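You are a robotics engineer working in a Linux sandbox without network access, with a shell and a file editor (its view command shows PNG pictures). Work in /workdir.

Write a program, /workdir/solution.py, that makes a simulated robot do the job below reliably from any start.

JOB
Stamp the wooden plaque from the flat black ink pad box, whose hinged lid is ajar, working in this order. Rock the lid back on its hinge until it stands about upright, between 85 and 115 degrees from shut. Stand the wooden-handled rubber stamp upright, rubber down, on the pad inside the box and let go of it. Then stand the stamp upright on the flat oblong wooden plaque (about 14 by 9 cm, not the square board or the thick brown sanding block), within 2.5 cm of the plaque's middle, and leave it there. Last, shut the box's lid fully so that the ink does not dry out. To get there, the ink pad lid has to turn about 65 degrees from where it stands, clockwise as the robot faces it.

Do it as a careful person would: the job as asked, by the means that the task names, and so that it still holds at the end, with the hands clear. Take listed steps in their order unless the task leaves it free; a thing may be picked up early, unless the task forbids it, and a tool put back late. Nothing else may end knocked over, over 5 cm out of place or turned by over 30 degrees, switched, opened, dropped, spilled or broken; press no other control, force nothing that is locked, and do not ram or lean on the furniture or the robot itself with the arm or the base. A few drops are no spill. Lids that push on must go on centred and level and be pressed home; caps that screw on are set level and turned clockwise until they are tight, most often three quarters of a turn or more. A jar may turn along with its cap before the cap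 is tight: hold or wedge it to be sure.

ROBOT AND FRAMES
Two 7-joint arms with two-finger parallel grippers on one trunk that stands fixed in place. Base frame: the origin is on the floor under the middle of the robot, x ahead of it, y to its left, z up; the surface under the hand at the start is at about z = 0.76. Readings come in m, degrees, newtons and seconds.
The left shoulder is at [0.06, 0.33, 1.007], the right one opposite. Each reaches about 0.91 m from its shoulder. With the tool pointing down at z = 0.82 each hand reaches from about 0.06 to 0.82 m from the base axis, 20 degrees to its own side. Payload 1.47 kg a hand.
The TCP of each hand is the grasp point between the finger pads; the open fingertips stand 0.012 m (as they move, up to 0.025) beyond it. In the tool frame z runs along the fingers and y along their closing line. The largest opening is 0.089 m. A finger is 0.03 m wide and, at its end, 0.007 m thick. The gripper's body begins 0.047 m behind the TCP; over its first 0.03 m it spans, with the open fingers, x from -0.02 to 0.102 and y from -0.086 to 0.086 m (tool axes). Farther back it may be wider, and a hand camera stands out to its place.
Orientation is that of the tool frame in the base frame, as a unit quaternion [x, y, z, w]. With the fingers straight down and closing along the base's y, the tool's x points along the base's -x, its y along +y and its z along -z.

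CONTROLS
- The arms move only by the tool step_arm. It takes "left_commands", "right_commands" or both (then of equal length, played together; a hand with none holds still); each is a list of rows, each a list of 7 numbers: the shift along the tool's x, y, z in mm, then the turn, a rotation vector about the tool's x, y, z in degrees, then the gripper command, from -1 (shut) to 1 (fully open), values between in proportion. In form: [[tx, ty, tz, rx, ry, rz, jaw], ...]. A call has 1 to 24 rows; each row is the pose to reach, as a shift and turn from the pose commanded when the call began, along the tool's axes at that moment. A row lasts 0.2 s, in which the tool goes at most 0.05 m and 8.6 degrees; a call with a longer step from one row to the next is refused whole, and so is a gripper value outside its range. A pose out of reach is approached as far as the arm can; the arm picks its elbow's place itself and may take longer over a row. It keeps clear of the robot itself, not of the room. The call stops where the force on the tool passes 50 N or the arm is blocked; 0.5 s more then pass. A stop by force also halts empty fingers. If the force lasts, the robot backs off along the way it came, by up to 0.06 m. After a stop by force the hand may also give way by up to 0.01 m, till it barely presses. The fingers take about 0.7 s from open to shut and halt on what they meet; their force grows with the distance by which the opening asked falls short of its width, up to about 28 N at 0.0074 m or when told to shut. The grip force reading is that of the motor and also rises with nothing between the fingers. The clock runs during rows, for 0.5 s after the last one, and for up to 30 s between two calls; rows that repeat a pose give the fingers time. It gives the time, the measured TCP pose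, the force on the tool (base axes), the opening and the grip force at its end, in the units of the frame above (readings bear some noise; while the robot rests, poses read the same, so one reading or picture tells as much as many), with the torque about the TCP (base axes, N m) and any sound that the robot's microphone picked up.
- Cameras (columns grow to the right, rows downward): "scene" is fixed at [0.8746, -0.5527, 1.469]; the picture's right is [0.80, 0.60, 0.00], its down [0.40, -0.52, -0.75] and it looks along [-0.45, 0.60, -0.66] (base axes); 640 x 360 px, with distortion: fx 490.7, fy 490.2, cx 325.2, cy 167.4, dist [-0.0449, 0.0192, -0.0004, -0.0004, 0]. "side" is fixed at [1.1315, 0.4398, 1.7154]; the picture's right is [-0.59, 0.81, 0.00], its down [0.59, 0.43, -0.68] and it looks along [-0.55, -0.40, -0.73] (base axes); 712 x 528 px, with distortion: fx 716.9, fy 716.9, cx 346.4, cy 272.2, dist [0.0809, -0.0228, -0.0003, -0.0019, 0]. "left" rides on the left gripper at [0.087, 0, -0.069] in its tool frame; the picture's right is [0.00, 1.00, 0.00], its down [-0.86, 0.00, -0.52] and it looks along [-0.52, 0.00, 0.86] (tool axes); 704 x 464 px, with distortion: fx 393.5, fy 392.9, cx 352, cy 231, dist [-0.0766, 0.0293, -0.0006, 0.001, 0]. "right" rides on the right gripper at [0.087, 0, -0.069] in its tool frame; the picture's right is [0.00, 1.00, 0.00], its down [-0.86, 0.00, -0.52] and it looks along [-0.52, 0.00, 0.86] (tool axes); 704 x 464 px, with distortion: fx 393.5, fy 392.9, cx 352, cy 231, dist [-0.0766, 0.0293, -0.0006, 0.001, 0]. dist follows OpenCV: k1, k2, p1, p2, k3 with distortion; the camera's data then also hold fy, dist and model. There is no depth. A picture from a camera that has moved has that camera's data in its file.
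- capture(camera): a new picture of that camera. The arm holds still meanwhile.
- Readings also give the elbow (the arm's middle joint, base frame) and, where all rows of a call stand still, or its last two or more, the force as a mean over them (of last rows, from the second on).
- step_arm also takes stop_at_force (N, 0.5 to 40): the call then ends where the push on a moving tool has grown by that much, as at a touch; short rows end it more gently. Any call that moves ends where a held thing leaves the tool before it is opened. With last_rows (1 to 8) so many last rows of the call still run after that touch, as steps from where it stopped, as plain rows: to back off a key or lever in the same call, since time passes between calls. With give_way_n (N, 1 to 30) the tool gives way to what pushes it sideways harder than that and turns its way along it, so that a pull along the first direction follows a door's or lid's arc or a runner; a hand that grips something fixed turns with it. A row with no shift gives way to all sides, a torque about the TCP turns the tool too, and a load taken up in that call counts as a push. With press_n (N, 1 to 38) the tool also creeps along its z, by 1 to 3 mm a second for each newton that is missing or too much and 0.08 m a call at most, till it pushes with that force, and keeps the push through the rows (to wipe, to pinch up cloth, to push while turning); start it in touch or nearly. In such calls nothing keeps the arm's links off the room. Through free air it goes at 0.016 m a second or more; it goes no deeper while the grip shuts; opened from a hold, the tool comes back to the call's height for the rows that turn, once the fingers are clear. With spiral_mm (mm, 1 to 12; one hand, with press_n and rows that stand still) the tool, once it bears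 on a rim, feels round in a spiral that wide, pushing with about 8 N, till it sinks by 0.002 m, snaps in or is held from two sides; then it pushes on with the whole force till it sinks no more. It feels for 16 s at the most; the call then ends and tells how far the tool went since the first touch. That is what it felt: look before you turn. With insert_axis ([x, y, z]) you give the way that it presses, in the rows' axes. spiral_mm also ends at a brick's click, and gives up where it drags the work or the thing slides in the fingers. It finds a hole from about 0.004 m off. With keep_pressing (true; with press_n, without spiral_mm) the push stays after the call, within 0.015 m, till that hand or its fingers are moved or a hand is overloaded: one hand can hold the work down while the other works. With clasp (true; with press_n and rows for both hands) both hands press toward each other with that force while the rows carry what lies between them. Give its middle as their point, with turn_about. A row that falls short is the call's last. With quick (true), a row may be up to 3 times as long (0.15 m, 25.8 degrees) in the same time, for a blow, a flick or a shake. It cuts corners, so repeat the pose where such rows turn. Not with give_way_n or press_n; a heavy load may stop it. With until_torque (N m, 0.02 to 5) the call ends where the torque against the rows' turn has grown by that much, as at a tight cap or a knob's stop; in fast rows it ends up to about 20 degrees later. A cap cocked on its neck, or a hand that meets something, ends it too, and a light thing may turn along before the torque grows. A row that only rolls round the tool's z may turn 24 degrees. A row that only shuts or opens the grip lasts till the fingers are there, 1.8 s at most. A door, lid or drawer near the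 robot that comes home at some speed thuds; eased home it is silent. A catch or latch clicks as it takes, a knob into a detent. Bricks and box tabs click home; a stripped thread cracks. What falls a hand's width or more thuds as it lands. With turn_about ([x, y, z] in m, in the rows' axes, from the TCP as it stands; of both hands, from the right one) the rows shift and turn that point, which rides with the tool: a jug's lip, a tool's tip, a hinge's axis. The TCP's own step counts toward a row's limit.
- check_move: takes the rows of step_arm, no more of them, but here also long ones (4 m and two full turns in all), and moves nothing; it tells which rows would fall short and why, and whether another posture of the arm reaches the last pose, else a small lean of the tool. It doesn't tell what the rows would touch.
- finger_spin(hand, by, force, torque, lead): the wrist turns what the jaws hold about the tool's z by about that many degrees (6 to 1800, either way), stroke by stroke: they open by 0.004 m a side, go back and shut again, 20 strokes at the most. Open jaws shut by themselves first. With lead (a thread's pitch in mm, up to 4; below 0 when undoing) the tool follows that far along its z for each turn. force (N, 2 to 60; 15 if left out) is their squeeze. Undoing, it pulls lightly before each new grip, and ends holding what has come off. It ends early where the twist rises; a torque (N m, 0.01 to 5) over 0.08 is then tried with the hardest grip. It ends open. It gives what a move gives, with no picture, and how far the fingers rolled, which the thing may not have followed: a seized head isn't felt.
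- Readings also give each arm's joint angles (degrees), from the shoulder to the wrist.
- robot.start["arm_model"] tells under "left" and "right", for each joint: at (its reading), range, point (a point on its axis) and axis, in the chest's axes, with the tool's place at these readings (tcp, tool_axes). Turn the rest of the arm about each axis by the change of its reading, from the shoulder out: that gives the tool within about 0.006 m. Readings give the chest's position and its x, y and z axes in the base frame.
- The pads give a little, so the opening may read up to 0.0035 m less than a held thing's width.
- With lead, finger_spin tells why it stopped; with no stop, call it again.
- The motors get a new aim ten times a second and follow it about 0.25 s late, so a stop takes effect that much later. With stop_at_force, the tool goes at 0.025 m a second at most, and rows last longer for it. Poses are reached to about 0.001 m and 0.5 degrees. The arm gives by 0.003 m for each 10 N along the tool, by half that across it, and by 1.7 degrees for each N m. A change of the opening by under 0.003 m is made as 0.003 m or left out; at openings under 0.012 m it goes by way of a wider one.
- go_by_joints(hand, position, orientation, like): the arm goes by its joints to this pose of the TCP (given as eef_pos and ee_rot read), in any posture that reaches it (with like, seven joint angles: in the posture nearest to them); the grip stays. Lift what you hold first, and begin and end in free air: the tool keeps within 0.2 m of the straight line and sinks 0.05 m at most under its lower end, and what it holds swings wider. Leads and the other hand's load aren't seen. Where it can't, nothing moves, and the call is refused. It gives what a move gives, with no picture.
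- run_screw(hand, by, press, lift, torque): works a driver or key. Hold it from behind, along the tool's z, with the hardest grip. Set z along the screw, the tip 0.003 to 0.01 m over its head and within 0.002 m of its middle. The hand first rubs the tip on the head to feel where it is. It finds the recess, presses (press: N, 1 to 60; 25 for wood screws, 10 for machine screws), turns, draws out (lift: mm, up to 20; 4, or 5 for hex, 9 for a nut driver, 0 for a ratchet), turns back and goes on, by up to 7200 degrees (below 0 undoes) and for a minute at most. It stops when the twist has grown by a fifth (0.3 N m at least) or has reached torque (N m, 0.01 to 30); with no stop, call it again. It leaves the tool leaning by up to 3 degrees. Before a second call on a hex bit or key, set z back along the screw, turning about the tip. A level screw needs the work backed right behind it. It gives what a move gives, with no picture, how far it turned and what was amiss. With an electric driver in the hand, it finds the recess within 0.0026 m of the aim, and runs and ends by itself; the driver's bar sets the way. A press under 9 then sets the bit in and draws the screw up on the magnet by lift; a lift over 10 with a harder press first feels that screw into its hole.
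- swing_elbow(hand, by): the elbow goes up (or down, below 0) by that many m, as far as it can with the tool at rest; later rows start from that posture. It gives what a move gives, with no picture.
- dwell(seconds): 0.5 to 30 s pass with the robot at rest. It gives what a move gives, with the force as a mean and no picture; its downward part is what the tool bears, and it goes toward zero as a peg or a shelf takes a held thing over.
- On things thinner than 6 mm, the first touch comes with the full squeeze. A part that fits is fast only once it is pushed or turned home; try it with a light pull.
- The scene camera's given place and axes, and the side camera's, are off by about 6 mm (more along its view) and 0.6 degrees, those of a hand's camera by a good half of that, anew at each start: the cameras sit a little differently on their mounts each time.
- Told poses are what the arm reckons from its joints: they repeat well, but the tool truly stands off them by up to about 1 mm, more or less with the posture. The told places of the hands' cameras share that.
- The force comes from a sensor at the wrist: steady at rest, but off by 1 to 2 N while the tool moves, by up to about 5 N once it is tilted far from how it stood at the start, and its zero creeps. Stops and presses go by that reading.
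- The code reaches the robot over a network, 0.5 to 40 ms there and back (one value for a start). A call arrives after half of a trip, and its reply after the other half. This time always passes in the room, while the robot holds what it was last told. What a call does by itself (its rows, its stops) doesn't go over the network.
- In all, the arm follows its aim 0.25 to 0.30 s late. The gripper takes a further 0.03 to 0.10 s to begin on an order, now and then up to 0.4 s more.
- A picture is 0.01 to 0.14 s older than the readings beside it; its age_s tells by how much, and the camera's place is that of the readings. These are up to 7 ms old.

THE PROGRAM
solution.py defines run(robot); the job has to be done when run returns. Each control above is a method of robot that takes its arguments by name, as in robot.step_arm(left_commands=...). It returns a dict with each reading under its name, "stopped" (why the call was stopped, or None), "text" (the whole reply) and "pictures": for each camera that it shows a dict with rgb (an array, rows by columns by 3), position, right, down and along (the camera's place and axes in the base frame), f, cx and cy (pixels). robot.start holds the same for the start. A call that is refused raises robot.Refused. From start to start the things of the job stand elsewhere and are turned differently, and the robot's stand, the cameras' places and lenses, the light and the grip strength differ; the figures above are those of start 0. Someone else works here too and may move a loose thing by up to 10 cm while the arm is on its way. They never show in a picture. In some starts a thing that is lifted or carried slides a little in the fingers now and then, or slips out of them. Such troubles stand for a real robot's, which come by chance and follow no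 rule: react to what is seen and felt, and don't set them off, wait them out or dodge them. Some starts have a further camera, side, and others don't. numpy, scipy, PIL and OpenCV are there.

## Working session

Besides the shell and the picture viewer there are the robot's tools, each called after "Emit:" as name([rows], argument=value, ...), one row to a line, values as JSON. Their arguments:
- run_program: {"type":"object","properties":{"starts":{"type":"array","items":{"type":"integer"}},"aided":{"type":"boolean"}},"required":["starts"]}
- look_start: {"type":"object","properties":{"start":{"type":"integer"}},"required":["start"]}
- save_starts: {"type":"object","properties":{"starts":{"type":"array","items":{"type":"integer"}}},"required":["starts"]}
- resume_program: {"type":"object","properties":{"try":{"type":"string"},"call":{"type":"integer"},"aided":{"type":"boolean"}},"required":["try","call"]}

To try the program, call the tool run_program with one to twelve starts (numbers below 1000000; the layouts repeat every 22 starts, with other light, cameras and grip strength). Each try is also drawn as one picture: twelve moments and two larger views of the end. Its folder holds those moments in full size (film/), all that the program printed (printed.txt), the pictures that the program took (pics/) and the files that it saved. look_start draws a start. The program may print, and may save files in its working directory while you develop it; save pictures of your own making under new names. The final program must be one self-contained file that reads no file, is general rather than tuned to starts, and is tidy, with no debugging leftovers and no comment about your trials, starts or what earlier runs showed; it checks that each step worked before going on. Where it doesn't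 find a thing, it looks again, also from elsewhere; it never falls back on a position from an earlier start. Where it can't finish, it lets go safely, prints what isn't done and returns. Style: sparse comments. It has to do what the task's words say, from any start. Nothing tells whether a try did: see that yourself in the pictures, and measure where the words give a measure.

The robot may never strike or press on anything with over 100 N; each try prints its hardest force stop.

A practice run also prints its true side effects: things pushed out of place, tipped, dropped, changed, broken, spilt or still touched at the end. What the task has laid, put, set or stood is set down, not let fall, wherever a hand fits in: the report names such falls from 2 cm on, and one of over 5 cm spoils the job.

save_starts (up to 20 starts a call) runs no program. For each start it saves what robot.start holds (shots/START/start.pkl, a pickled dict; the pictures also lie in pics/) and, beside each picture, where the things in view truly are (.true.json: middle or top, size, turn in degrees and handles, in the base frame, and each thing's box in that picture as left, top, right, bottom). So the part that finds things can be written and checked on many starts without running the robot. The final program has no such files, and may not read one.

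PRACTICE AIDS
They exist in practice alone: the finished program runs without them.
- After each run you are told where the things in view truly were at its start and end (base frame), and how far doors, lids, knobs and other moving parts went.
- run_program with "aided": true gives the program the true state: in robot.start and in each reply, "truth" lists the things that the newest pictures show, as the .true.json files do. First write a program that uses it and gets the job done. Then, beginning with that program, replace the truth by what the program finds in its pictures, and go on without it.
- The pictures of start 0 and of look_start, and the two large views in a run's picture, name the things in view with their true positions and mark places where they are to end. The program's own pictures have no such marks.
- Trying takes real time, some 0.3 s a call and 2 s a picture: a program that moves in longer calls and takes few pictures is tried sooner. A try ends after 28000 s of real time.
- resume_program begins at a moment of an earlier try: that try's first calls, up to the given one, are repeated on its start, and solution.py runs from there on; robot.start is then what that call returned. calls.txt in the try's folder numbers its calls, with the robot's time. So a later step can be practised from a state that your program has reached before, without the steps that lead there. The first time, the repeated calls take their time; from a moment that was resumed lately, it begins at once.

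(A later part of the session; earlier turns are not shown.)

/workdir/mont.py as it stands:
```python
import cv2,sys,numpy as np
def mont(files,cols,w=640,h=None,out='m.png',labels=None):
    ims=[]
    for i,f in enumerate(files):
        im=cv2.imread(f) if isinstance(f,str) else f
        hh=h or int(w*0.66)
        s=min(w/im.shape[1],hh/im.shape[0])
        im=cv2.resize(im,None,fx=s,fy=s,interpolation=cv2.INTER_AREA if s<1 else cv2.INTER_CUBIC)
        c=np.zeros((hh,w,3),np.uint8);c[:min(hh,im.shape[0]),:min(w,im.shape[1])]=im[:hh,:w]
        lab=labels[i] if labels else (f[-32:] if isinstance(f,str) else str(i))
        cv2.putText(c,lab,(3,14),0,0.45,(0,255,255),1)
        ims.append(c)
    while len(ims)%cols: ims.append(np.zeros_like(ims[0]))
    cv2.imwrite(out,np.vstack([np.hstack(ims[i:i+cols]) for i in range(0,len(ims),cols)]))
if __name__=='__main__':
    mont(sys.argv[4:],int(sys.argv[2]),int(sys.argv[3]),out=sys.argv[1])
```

View /workdir/m.png

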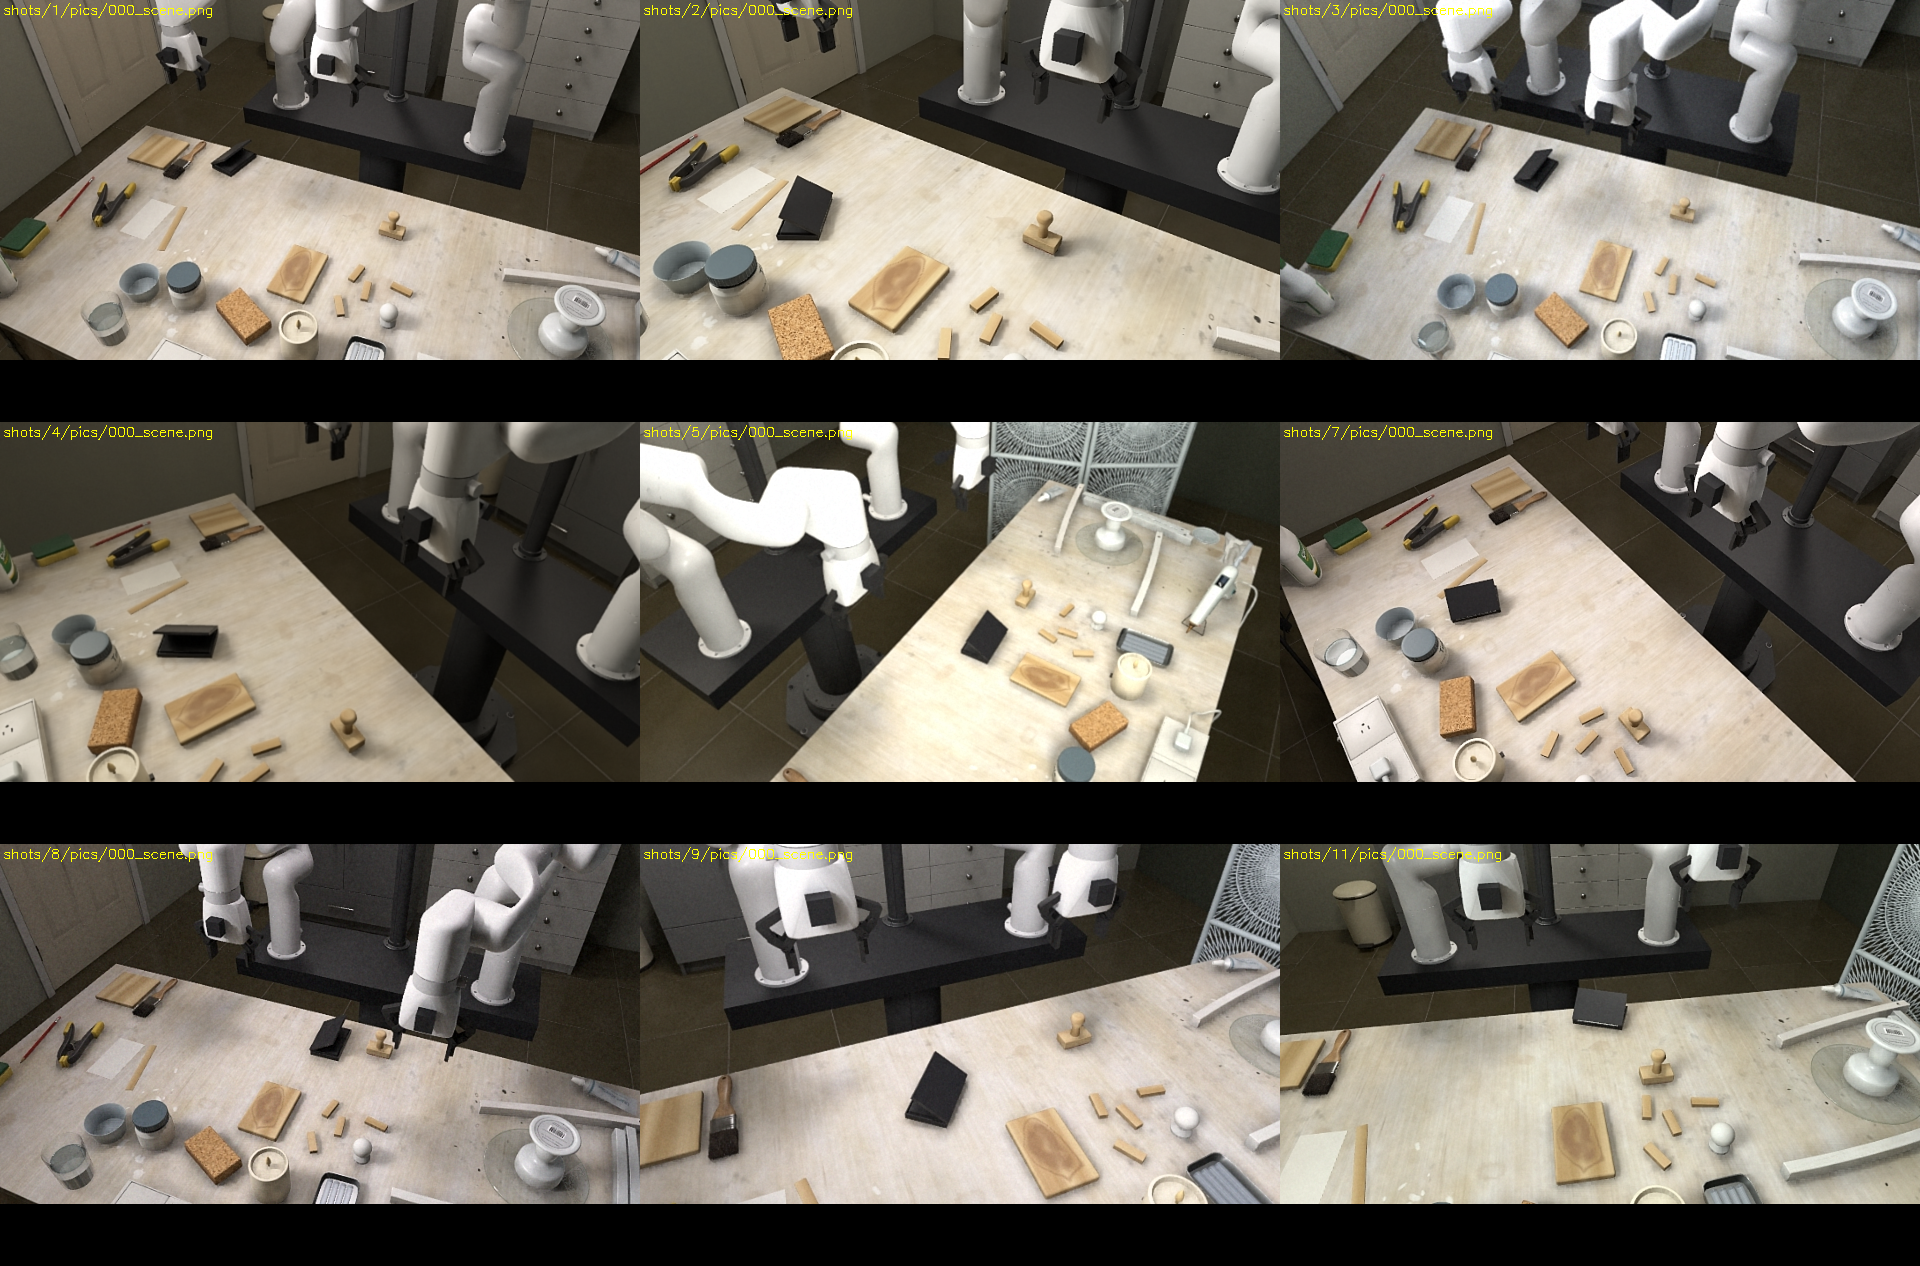

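View /workdir/m2.png

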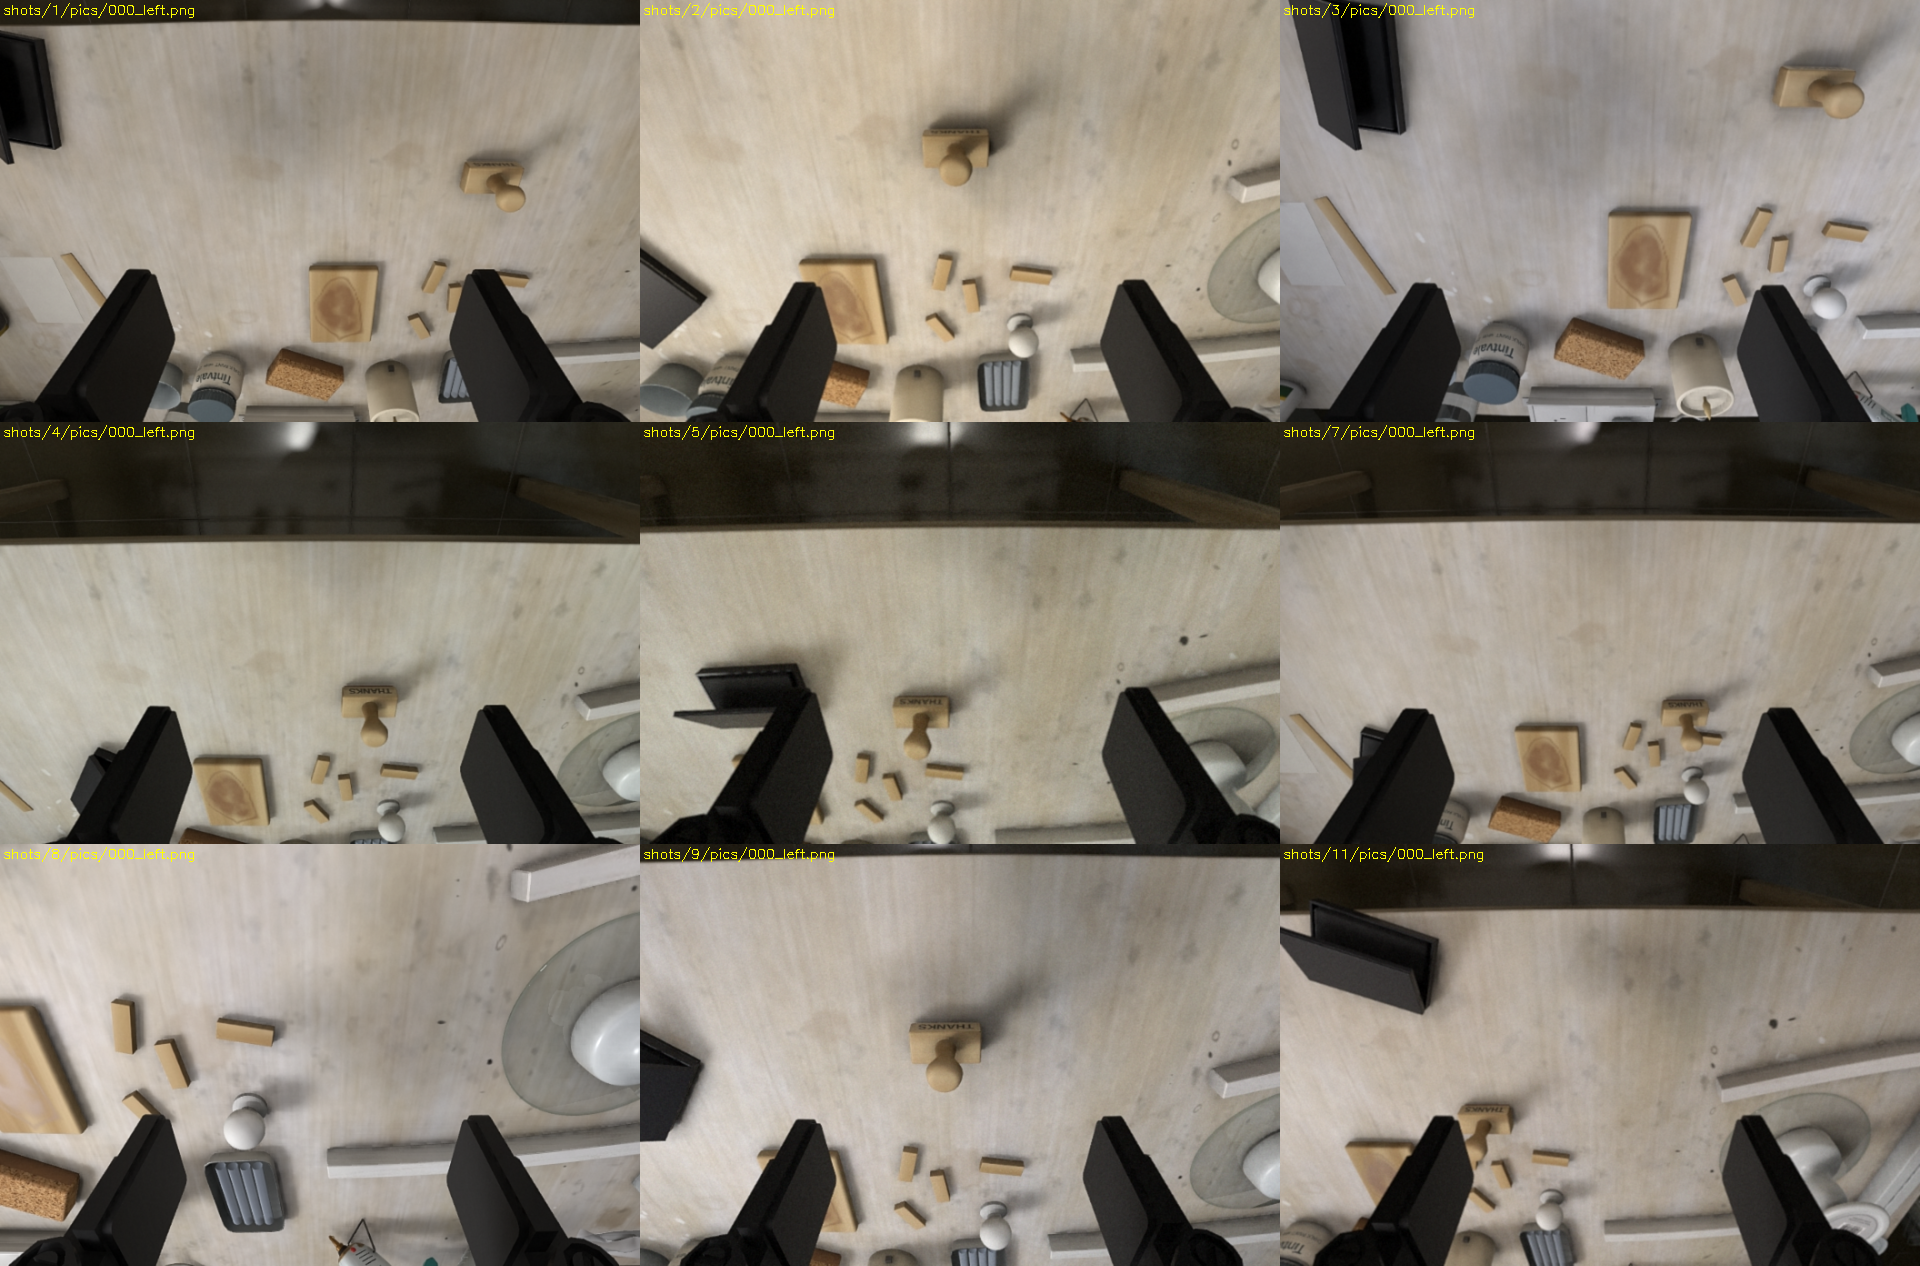

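```bash
cd /workdir; mkdir -p dev; cat > dev/base.py <<'E'
import numpy as np, cv2, pickle, time
from scipy.spatial.transform import Rotation as Rot

UP=np.array([0,0,1.])
def unit(v):
    v=np.asarray(v,float); return v/np.linalg.norm(v)
def heading(a): return np.array([np.cos(a),np.sin(a),0.])
def rot(v): return Rot.from_rotvec(v).as_matrix()
DOWN=np.diag([-1.,1,-1])
def tool(yaw,lean=0.):
    # lean>0: fingers point toward heading(yaw)
    return rot(UP*yaw)@rot(np.array([0,-lean,0]))@DOWN
class R_:
    def __init__(s,robot):
        s.r=robot; s.last=robot.start; s.jaw={'left':1.,'right':1.}; s.truth={}; s.note(robot.start); s.n=0; s.shots=[]
    def note(s,o):
        if 'left_eef_pos' in o: s.last=o
        t=o.get('truth')
        if t:
            if isinstance(t,dict): t=t.get('things',t)
            for x in t:
                if 'centre' in x: s.truth[x['name']]=x
        return o
    def pose(s,h): return np.array(s.last[h+'_eef_pos']),Rot.from_quat(s.last[h+'_ee_rot']).as_matrix()
    def path(s,h,poses,jaw=None,**kw):
        if jaw is not None: s.jaw[h]=jaw
        o=None
        for i in range(0,len(poses),24):
            p0,R0=s.pose(h)
            rows=[list(R0.T@(p-p0)*1000)+list(np.degrees(Rot.from_matrix(R0.T@R).as_rotvec()))+[s.jaw[h]] for p,R in poses[i:i+24]]
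            rows=[[float(x) for x in r] for r in rows]
            o=s.note(s.r.step_arm(**{h+'_commands':rows},**kw))
            if o['stopped']: print('STOP',o['stopped']); break
        return o
    def move(s,h,p,R=None,jaw=None,step=0.04,turn=7,**kw):
        p0,R0=s.pose(h); p=np.array(p,float)
        if R is None: R=R0
        w=Rot.from_matrix(R@R0.T).as_rotvec()
        n=int(max(1,np.ceil(np.linalg.norm(p-p0)/step),np.ceil(np.degrees(np.linalg.norm(w))/turn)))
        return s.path(h,[(p0+(p-p0)*k/n,rot(w*k/n)@R0) for k in range(1,n+1)],jaw,**kw)
    def cap(s,c):
        o=s.note(s.r.capture(camera=c)); 
        s.shots.append((c,o['pictures'][c],dict(s.truth),{k:v for k,v in s.last.items() if k not in('pictures','truth')}))
        return o
    def save(s): pickle.dump(s.shots,open('shots.pkl','wb'))
    def show(s,h,tag=''):
        o=s.last; l=s.truth.get('ink pad lid',{}); p=s.truth.get('ink pad',{})
        print(tag,'t',o['time_s'],o[h+'_eef_pos'],'F',o[h+'_contact_force'],'op',o[h+'_opening'],'q',o[h+'_joint angles'],'lid',l.get('now'),'pad',p.get('centre'),p.get('yaw'))
E
cat > dev/e1.py <<'E'
def run(robot):
    r=R_(robot)
    print(type(robot.start['truth']), str(robot.start['truth'])[:600])
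    pad=r.truth['ink pad']; lid=r.truth['ink pad lid']; st=r.truth['rubber stamp']
    c=np.array(pad['centre']); piv=np.array(lid['pivot']); f=unit((c-piv)*[1,1,0]); a=np.arctan2(f[1],f[0])
    def look(h,tgt,yaw,lean,d):
        R=tool(yaw,lean); al=R@unit([-0.52,0,0.86]); cam=tgt-al*d; p=cam-R@np.array([0.087,0,-0.069])
        try:
            o=r.note(robot.go_by_joints(hand=h,position=list(p),orientation=list(Rot.from_matrix(R).as_quat())))
        except robot.Refused as e:
            print('refused',e); return
        r.show(h); o=r.cap(h); return o
    r.move('left',[0.4,0.35,1.05])
    o=look('right',c,0,np.radians(-20),0.25)
    print(o.keys()); print(o['text'])
    look('right',c,a+np.pi,np.radians(20),0.22)
    look('right',c,a+np.pi/2,np.radians(20),0.22)
    look('right',c,a-np.pi/2,np.radians(20),0.22)
    look('right',c,a,np.radians(20),0.22)
    o=r.move('right',[0.4,-0.35,1.05])
    print(o.keys()); print(o['text'])
    s=np.array(st['centre'])
    look('left',s,0,np.radians(35),0.2)
    look('left',s,-np.pi/2,np.radians(35),0.2)
    look('left',s,0,np.radians(-20),0.22)
    o=robot.check_move(left_commands=[[-500,0,0,0,0,0,1]])
    print(o.keys()); print(o['text'])
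    r.save()
E
cat dev/base.py dev/e1.py > solution.py
```

```text
(no output)
```

Emit:
run_program(starts=[0], aided=true)

```text
start 0: the program ran to its end; ended at 33 s after 19 calls; force stops 0; side effects: none; picture: runs/003_start0/film.png
truly, at the start (base frame, m): ink pad lid middle [0.453, -0.165, 0.797], turned to 34.8 degrees (shut 0.0, open 180.0); rubber stamp middle [0.605, 0.152, 0.794], turned -90.0 degrees; ink pad middle [0.456, -0.157, 0.767], turned 161.0 degrees; wooden plaque top [0.75, 0.02, 0.774], turned 0.0 degrees; paint brush middle [0.5, -0.45, 0.767], turned 0.0 degrees; square base board middle [0.5, -0.55, 0.766], turned 0.0 degrees; index card middle [0.735, -0.406, 0.76], turned 0.0 degrees; spring clamp middle [0.732, -0.504, 0.773], turned 21.0 degrees; stir stick middle [0.738, -0.328, 0.761], turned 14.0 degrees; small wooden block middle [0.7, 0.14, 0.765], turned -12.0 degrees; small wooden block middle [0.705, 0.245, 0.765], turned 80.0 degrees; small wooden block middle [0.738, 0.175, 0.765], turned 8.0 degrees; pencil middle [0.75, -0.63, 0.764], turned 12.0 degrees; wooden plaque middle [0.75, 0.02, 0.767], turned 0.0 degrees; wooden finial middle [0.79, 0.24, 0.785], turned 0.0 degrees; small wooden block middle [0.795, 0.135, 0.765], turned 30.0 degrees
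truly, at the end (base frame, m): ink pad lid middle [0.453, -0.165, 0.797], turned to 34.8 degrees (shut 0.0, open 180.0); rubber stamp middle [0.605, 0.152, 0.794], turned -90.0 degrees; ink pad middle [0.456, -0.157, 0.767], turned 161.0 degrees; wooden plaque top [0.75, 0.02, 0.774], turned 0.0 degrees; small wooden block middle [0.7, 0.14, 0.765], turned -12.0 degrees; small wooden block middle [0.738, 0.175, 0.765], turned 8.0 degrees; small wooden block middle [0.705, 0.245, 0.765], turned 80.0 degrees; wooden finial middle [0.79, 0.24, 0.785], turned 0.0 degrees; small wooden block middle [0.795, 0.135, 0.765], turned 30.0 degrees; wooden plaque middle [0.75, 0.02, 0.767], turned 0.0 degrees; battery candle button middle [0.876, 0.1, 0.778], slid to -0.0 (shut 0.0, open 0.003); paint brush middle [0.5, -0.45, 0.767], turned 0.0 degrees; battery candle middle [0.915, 0.1, 0.811], turned 0.0 degrees; spare glue stick middle [0.916, 0.204, 0.77], turned 94.0 degrees; spare glue stick middle [0.916, 0.218, 0.77], turned 94.0 degrees; glue stick tray middle [0.915, 0.225, 0.768], turned 4.0 degrees
truly, parts that move: ink pad lid turns from 0 (shut) to 180 (open) degrees: 34.8 at the start, 34.8 to 34.8 on the way, 34.8 at the end; battery candle button slides from 0 (shut) to 3 (open) mm: -0 at the start, -0 to -0 on the way, -0 at the end
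 op 0.0889 q [-90.6, -41.0, 112.8, 104.7, 23.9, 74.2, -56.8] lid 34.8 pad [0.456, -0.157, 0.767] 161.0
 t 12.2 [0.518, -0.1799, 0.8697] F [-0.1, 0.3, -0.2] op 0.0889 q [-24.0, 27.6, 43.0, 104.4, -6.3, 71.2, 41.1] lid 34.8 pad [0.456, -0.157, 0.767] 161.0
 t 15.6 [0.3938, -0.1347, 0.8696] F [0.2, -0.5, -0.6] op 0.0889 q [70.2, -15.2, -34.2, 150.5, -42.7, 38.5, -90.7] lid 34.8 pad [0.456, -0.157, 0.767] 161.0
 t 18.2 [0.4332, -0.2196, 0.8698] F [0.5, -0.1, -0.1] op 0.0889 q [36.3, 15.2, -40.8, 123.2, -138.3, -47.1, -102.7] lid 34.8 pad [0.456, -0.157, 0.767] 161.0
dict_keys(['stopped', 'text', 'time_s', 'left_eef_pos', 'left_ee_rot', 'left_contact_force', 'left_wrist_torque', 'left_opening', 'left_grasp_force', 'left_joint angles', 'left_elbow', 'right_eef_pos', 'right_ee_rot', 'right_contact_force', 'right_wrist_torque', 'right_opening', 'right_grasp_force', 'right_joint angles', 'right_elbow', "right joints allow a turn about the tool's z of", 'chest position', 'chest axes', 'truth', 'pictures'])
time_s: 20.0
left_eef_pos: [0.4005, 0.3497, 1.0505]
left_ee_rot: [0.0, 1.0, 0.0, 0.0]
left_contact_force: [0.1, -0.1, 0.0]
left_wrist_torque: [0.02, 0.01, 0.01]
left_opening: 0.0889
left_grasp_force: 0.1
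left_joint angles: [29.2, -30.5, -25.3, 128.5, -12.7, 79.8, -170.7]
left_elbow: [-0.0231, 0.4021, 1.2839]
right_eef_pos: [0.4001, -0.3486, 1.0509]
right_ee_rot: [-0.565, 0.806, 0.1, 0.144]
right_contact_force: [-0.1, 0.2, 0.0]
right_wrist_torque: [-0.02, -0.02, 0.0]
right_opening: 0.0889
right_grasp_force: 0.0
right_joint angles: [30.9, -0.6, -49.3, 106.3, -159.5, -74.4, -94.2]
right_elbow: [0.107, -0.3481, 1.2999]
right joints allow a turn about the tool's z of: [270.0, -80.0]
chest position: [-0.0, 0.0, 1.0072]
chest axes: [[1.0, -0.0001, -0.0001], [0.0001, 1.0, 0.0], [0.0001, 0.0, 1.0]]
 t 23.1 [0.5333, 0.1523, 0.8683] F [0.8, 1.1, 0.9] op 0.0889 q [99.9, 17.6, -74.3, 145.9, 6.0, -1.5, -155.0] lid 34.8 pad [0.456, -0.157, 0.767] 161.0
 t 28.1 [0.6049, 0.2243, 0.8685] F [0.0, -1.5, 0.3] op 0.0889 q [8.6, 24.2, -11.0, 106.4, 46.8, 60.8, 60.5] lid 34.8 pad [0.456, -0.157, 0.767] 161.0
 t 32.7 [0.6212, 0.1522, 0.9152] F [-0.3, -0.9, -0.1] op 0.0889 q [-15.1, 74.3, 91.5, 52.3, -64.5, 116.0, -137.1] lid 34.8 pad [0.456, -0.157, 0.767] 161.0
dict_keys(['stopped', 'text', 'left hand would fall short', 'truth', 'pictures'])
left hand would fall short: row 1 (row 1: the arm is stretched; short by 0.465 m and 0.0 degrees; no clear posture reaches the last pose from here)
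```

```bash
cd /workdir; ls -R runs/003_start0 | head -70; cat runs/003_start0/calls.txt; head -c 3500 runs/003_start0/printed.txt
```

```text
runs/003_start0:
calls.txt
film
film.png
pics
printed.txt
shots.pkl
solution.py

runs/003_start0/film:
00_0s.png
01_0s.png
02_10s.png
03_10s.png
04_16s.png
05_16s.png
06_23s.png
07_23s.png
08_33s.png
09_33s.png
10_33s.png
11_33s.png

runs/003_start0/pics:
000_left.json
000_left.png
000_right.json
000_right.png
000_scene.json
000_scene.png
000_side.json
000_side.png
003_right.json
003_right.png
006_right.json
006_right.png
008_right.json
008_right.png
011_right.json
011_right.png
013_right.json
013_right.png
017_left.json
017_left.png
019_left.json
019_left.png
022_left.json
022_left.png
1 2.6 s step_arm
2 4.8 s go_by_joints
3 4.8 s capture
4 9.6 s go_by_joints
5 9.6 s capture
6 12.2 s go_by_joints
7 12.2 s capture
8 15.6 s go_by_joints
9 15.6 s capture
10 18.2 s go_by_joints
11 18.2 s capture
12 20.0 s step_arm
13 23.1 s go_by_joints
14 23.1 s capture
15 28.1 s go_by_joints
16 28.1 s capture
17 32.7 s go_by_joints
18 32.7 s capture
19 32.7 s check_move
<class 'list'> [{'name': 'ink pad lid', 'centre': [0.453, -0.165, 0.797], 'moves': 'turns', 'axis': [0.94, -0.33, 0.0], 'pivot': [0.444, -0.19, 0.772], 'now': 34.8, 'shut_open': [0.0, 180.0]}, {'name': 'rubber stamp', 'centre': [0.605, 0.152, 0.794], 'size': [0.06, 0.032, 0.068], 'yaw': -90.0, 'tilt': 0, 'foot_top_z': [0.76, 0.828]}, {'name': 'ink pad', 'centre': [0.456, -0.157, 0.767], 'size': [0.11, 0.075, 0.014], 'yaw': 161.0, 'tilt': 0, 'foot_top_z': [0.76, 0.774]}, {'name': 'wooden plaque', 'top': [0.75, 0.02, 0.774], 'size': [0.07, 0.07], 'yaw': 0.0}, {'name': 'paint brush', 'centre': [0.5, -0.45, 0.76
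 t 4.8 [0.4661, -0.1569, 0.9175] F [-0.3, -0.4, 0.0] op 0.0889 q [-103.6, -90.6, 65.4, 100.5, 74.5, 131.8, 148.8] lid 34.8 pad [0.456, -0.157, 0.767] 161.0
dict_keys(['stopped', 'text', 'taken', 'truth', 'pictures'])
taken
 t 9.6 [0.4785, -0.0949, 0.8695] F [0.0, 0.0, 0.2] op 0.0889 q [-90.6, -41.0, 112.8, 104.7, 23.9, 74.2, -56.8] lid 34.8 pad [0.456, -0.157, 0.767] 161.0
 t 12.2 [0.518, -0.1799, 0.8697] F [-0.1, 0.3, -0.2] op 0.0889 q [-24.0, 27.6, 43.0, 104.4, -6.3, 71.2, 41.1] lid 34.8 pad [0.456, -0.157, 0.767] 161.0
 t 15.6 [0.3938, -0.1347, 0.8696] F [0.2, -0.5, -0.6] op 0.0889 q [70.2, -15.2, -34.2, 150.5, -42.7, 38.5, -90.7] lid 34.8 pad [0.456, -0.157, 0.767] 161.0
 t 18.2 [0.4332, -0.2196, 0.8698] F [0.5, -0.1, -0.1] op 0.0889 q [36.3, 15.2, -40.8, 123.2, -138.3, -47.1, -102.7] lid 34.8 pad [0.456, -0.157, 0.767] 161.0
dict_keys(['stopped', 'text', 'time_s', 'left_eef_pos', 'left_ee_rot', 'left_contact_force', 'left_wrist_torque', 'left_opening', 'left_grasp_force', 'left_joint angles', 'left_elbow', 'right_eef_pos', 'right_ee_rot', 'right_contact_force', 'right_wrist_torque', 'right_opening', 'right_grasp_force', 'right_joint angles', 'right_elbow', "right joints allow a turn about the tool's z of", 'chest position', 'chest axes', 'truth', 'pictures'])
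time_s: 20.0
left_eef_pos: [0.4005, 0.3497, 1.0505]
left_ee_rot: [0.0, 1.0, 0.0, 0.0]
left_contact_force: [0.1, -0.1, 0.0]
left_wrist_torque: [0.02, 0.01, 0.01]
left_opening: 0.0889
left_grasp_force: 0.1
left_joint angles: [29.2, -30.5, -25.3, 128.5, -12.7, 79.8, -170.7]
left_elbow: [-0.0231, 0.4021, 1.2839]
right_eef_pos: [0.4001, -0.3486, 1.0509]
right_ee_rot: [-0.565, 0.806, 0.1, 0.144]
right_contact_force: [-0.1, 0.2, 0.0]
right_wrist_torque: [-0.02, -0.02, 0.0]
right_opening: 0.0889
right_grasp_force: 0.0
right_joint angles: [30.9, -0.6, -49.3, 106.3, -159.5, -74.4, -94.2]
right_elbow: [0.107, -0.3481, 1.2999]
right joints allow a turn about the tool's z of: [270.0, -80.0]
chest position: [-0.0, 0.0, 1.0072]
chest axes: [[1.0, -0.0001, -0.0001], [0.0001, 1.0, 0.0], [0.0001, 0.0, 1.0]]
 t 23.1 [0.5333, 0.1523, 0.8683] F [0.8, 1.1, 0.9] op 0.0889 q [99.9, 17.6, -74.3, 145.9, 6.0, -1.5, -155.0] lid 34.8 pad [0.456, -0.157, 0.767] 161.0
 t 28.1 [0.6049, 0.2243, 0.8685] F [0.0, -1.5, 0.3] op 0.0889 q [8.6, 24.2, -11.0, 106.4, 46.8, 60.8, 60.5] lid 34.8 pad [0.456, -0.157, 0.767] 161.0
 t 32.7 [0.6212, 0.1522, 0.9152] F [-0.3, -0.9, -0.1] op 0.0889 q [-15.1, 74.3, 91.5, 52.3, -64.5, 116.0, -137.1] lid 34.8 pad [0.456, -0.157, 0.767] 161.0
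dict_keys(['stopped', 'text', 'left hand would fall short', 'truth', 'pictures'])
left hand would fall short: row 1 (row 1: the arm is stretched; short by 0.465 m and 0.0 degrees; no clear posture reaches the last pose from here)
```

```bash
cd /workdir; python3 mont.py m.png 3 660 runs/003_start0/pics/0{03,06,08,11,13}_right.png runs/003_start0/pics/0{17,19,22}_left.png
```

```text
(no output)
```

View /workdir/m.png

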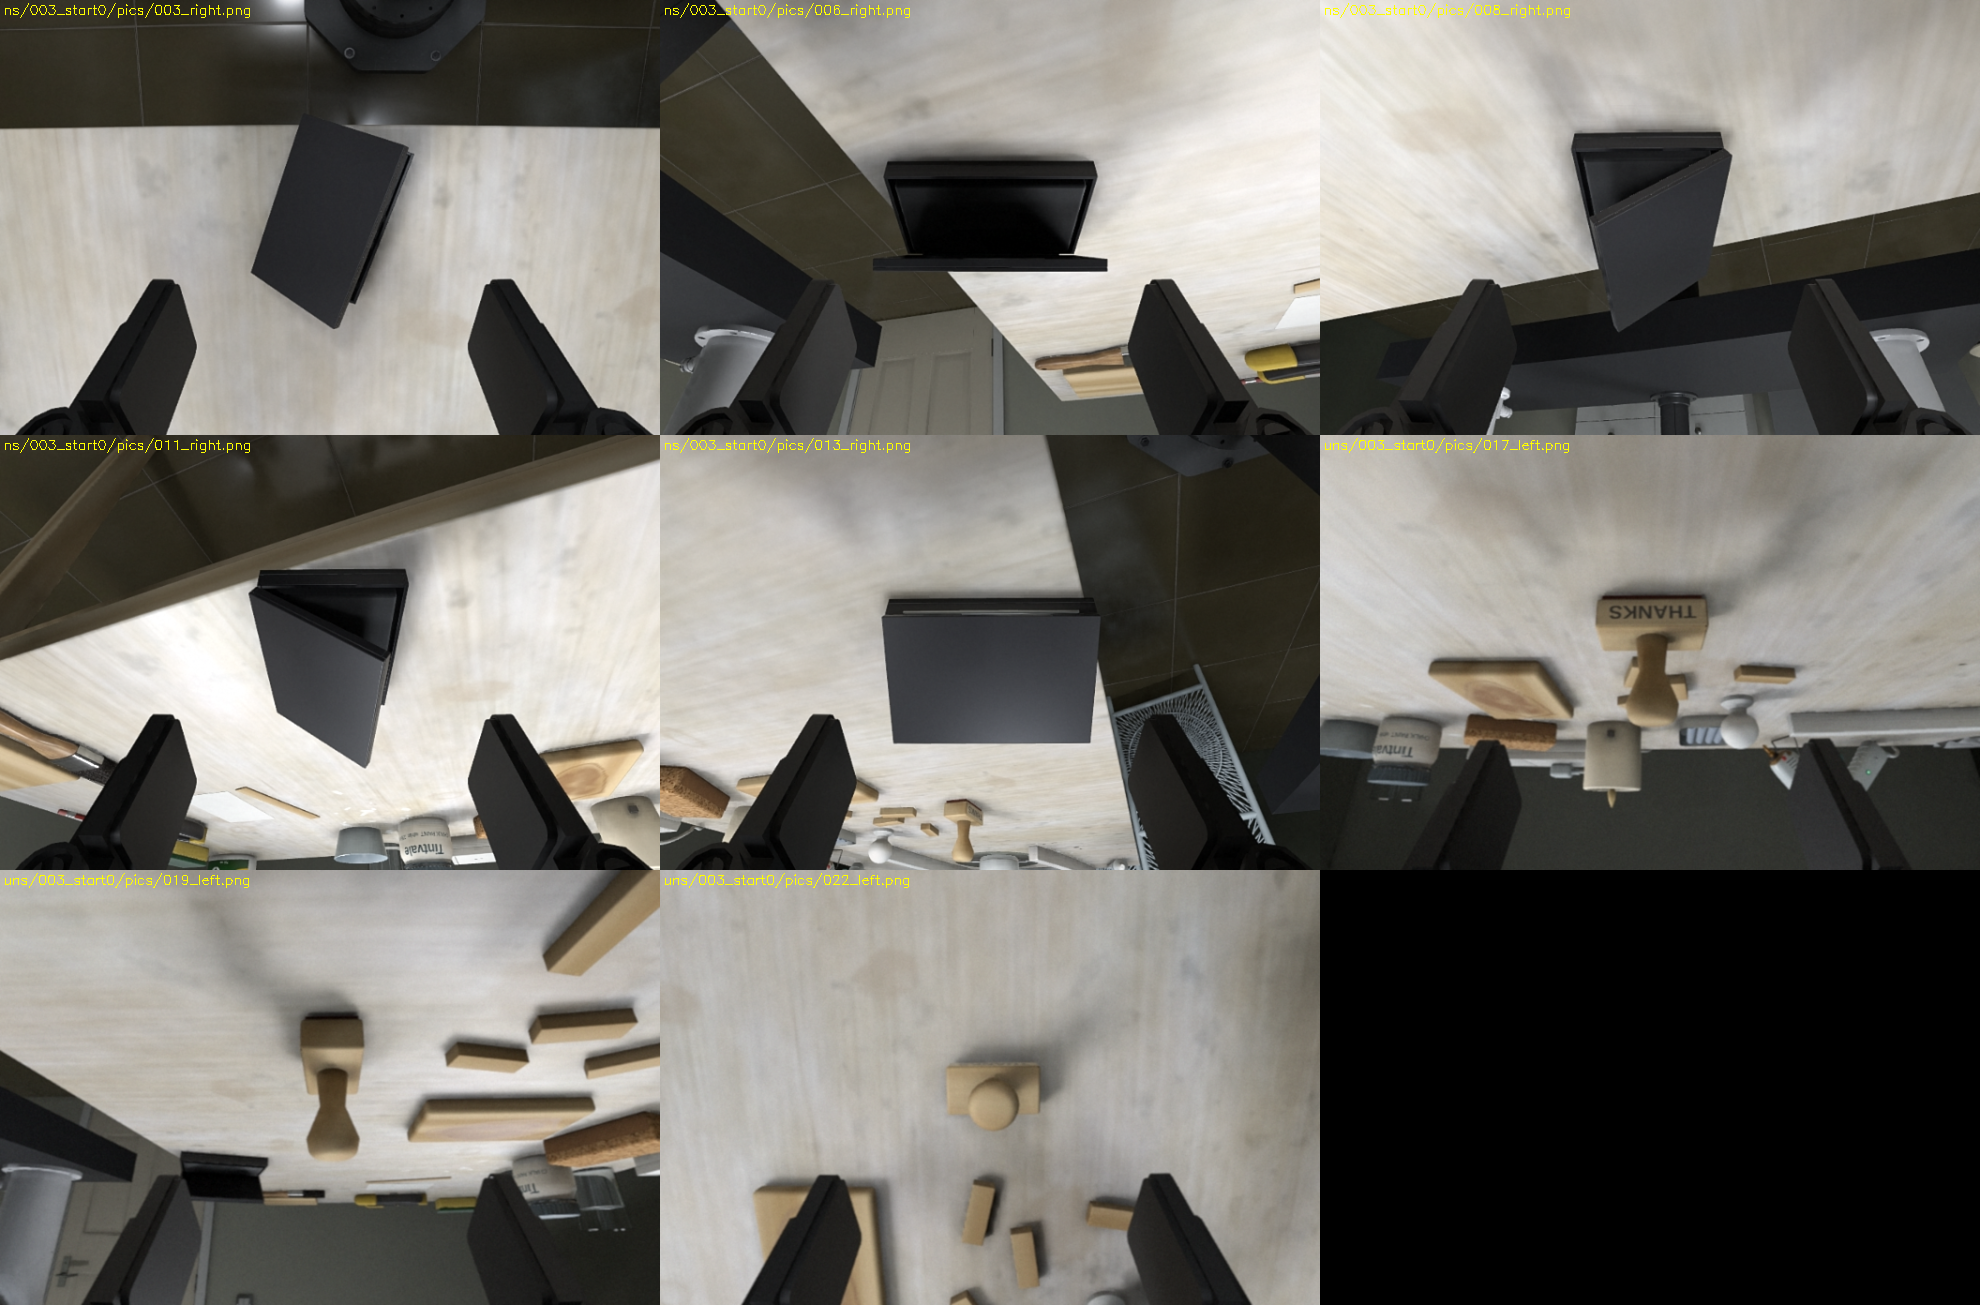

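View /workdir/runs/003_start0/film.png

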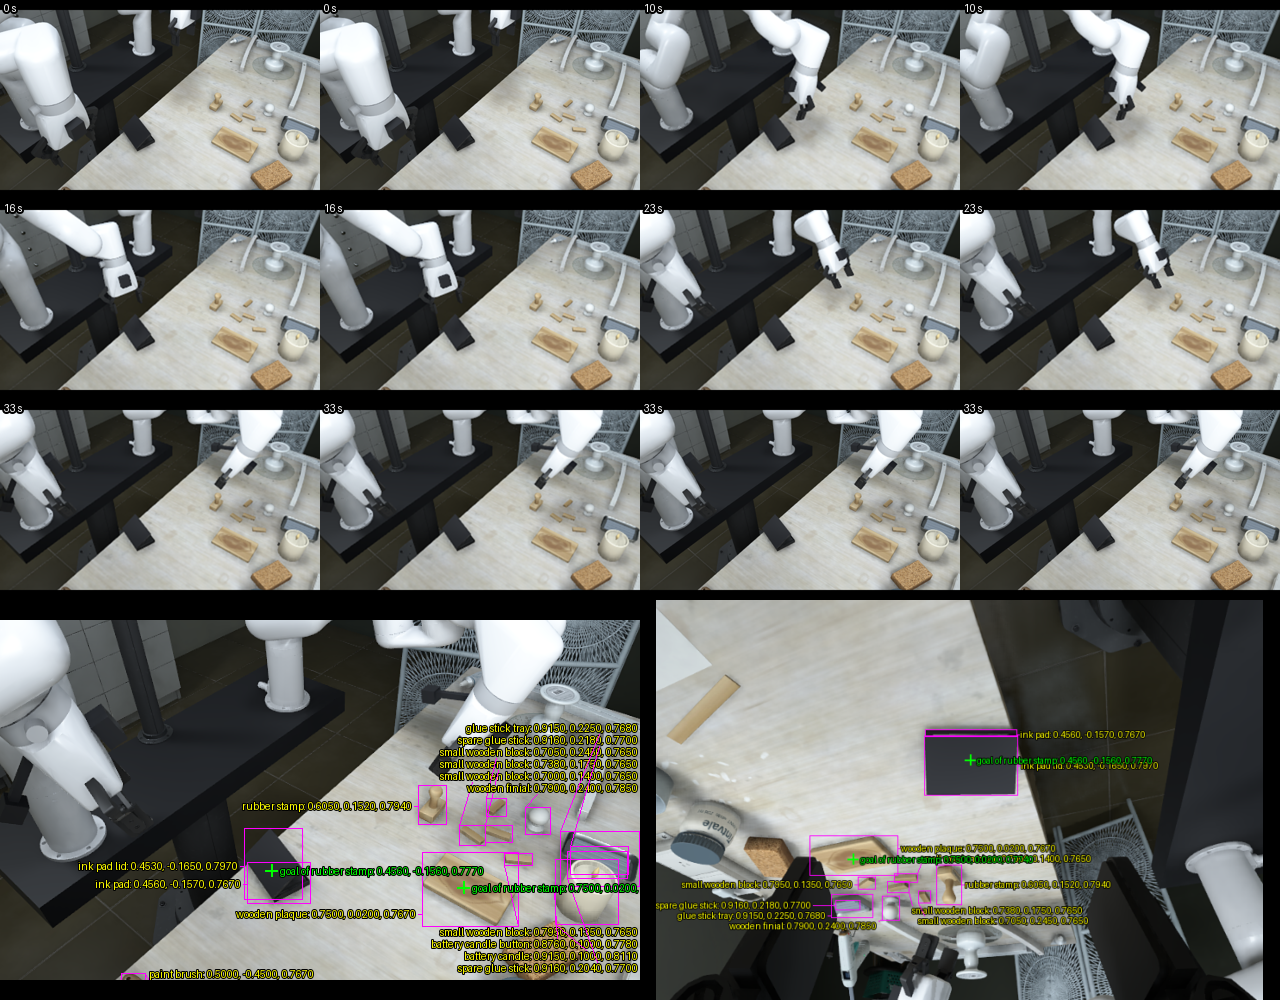

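```bash
cd /workdir; cat > dev/cam.py <<'E'
import numpy as np, cv2, pickle
def project(c,P):
    d=np.asarray(P)-c['position']; z=d@c['along']; x=d@c['right']/z; y=d@c['down']/z
    k1,k2,p1,p2,k3=c.get('dist',[0]*5); r=x*x+y*y; g=1+r*(k1+r*(k2+r*k3))
    return np.stack([c['f']*(x*g+2*p1*x*y+p2*(r+2*x*x))+c['cx'],c.get('fy',c['f'])*(y*g+p1*(r+2*y*y)+2*p2*x*y)+c['cy']],-1)
E
cat > ov.py <<'E'
import sys; sys.path.insert(0,'dev')
from cam import *; from mont import mont
S=pickle.load(open('runs/003_start0/shots.pkl','rb'))
def edges(V): return [(V[i],V[j]) for i in range(8) for j in range(i) if bin(i^j).count('1')==1]
ims=[]
for c,p,t,o in S:
    im=cv2.resize((255*(p['rgb'][:,:,::-1]/255.)**0.5).astype(np.uint8),None,fx=3,fy=3,interpolation=cv2.INTER_CUBIC)
    if c=='right':
        C=np.array([0.456,-0.157,0.76]); a=np.radians(161); u=np.array([np.cos(a),np.sin(a),0]); f=np.array([np.sin(a),-np.cos(a),0]); z=np.array([0,0,1])
        V=[C+u*i+f*j+z*k for i in(-.055,.055) for j in(-.0375,.0375) for k in (0,.014)]
        th=np.radians(34.8); l=f*np.cos(th)+z*np.sin(th); n=-f*np.sin(th)+z*np.cos(th); pv=C-f*.0355+z*.012
        W=[pv+u*i+l*j+n*k for i in(-.055,.055) for j in(-.002,.073) for k in (0.002,.007)]
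        E=edges(V)+edges(W)
    else:
        C=np.array([.605,.152,.76]); V=[C+[j,i,k] for i in(-.03,.03) for j in(-.016,.016) for k in (0.003,.021)]
        E=edges(V)+[(C,C+[0,0,.068])]
    for A,B in E:
        q=(project(p,np.linspace(A,B,10))+.5)*3-.5; cv2.polylines(im,[np.int32(q*16)],False,(0,0,255),1,cv2.LINE_AA,4)
    m=np.int32(project(p,C+[0,0,.03])*3); ims.append(im[max(0,m[1]-350):m[1]+350,m[0]-450:m[0]+450])
mont(ims[:4],2,900,700,'m.png');mont(ims[4:],2,900,700,'m2.png')
E
python3 ov.py
```

```text
(no output)
```

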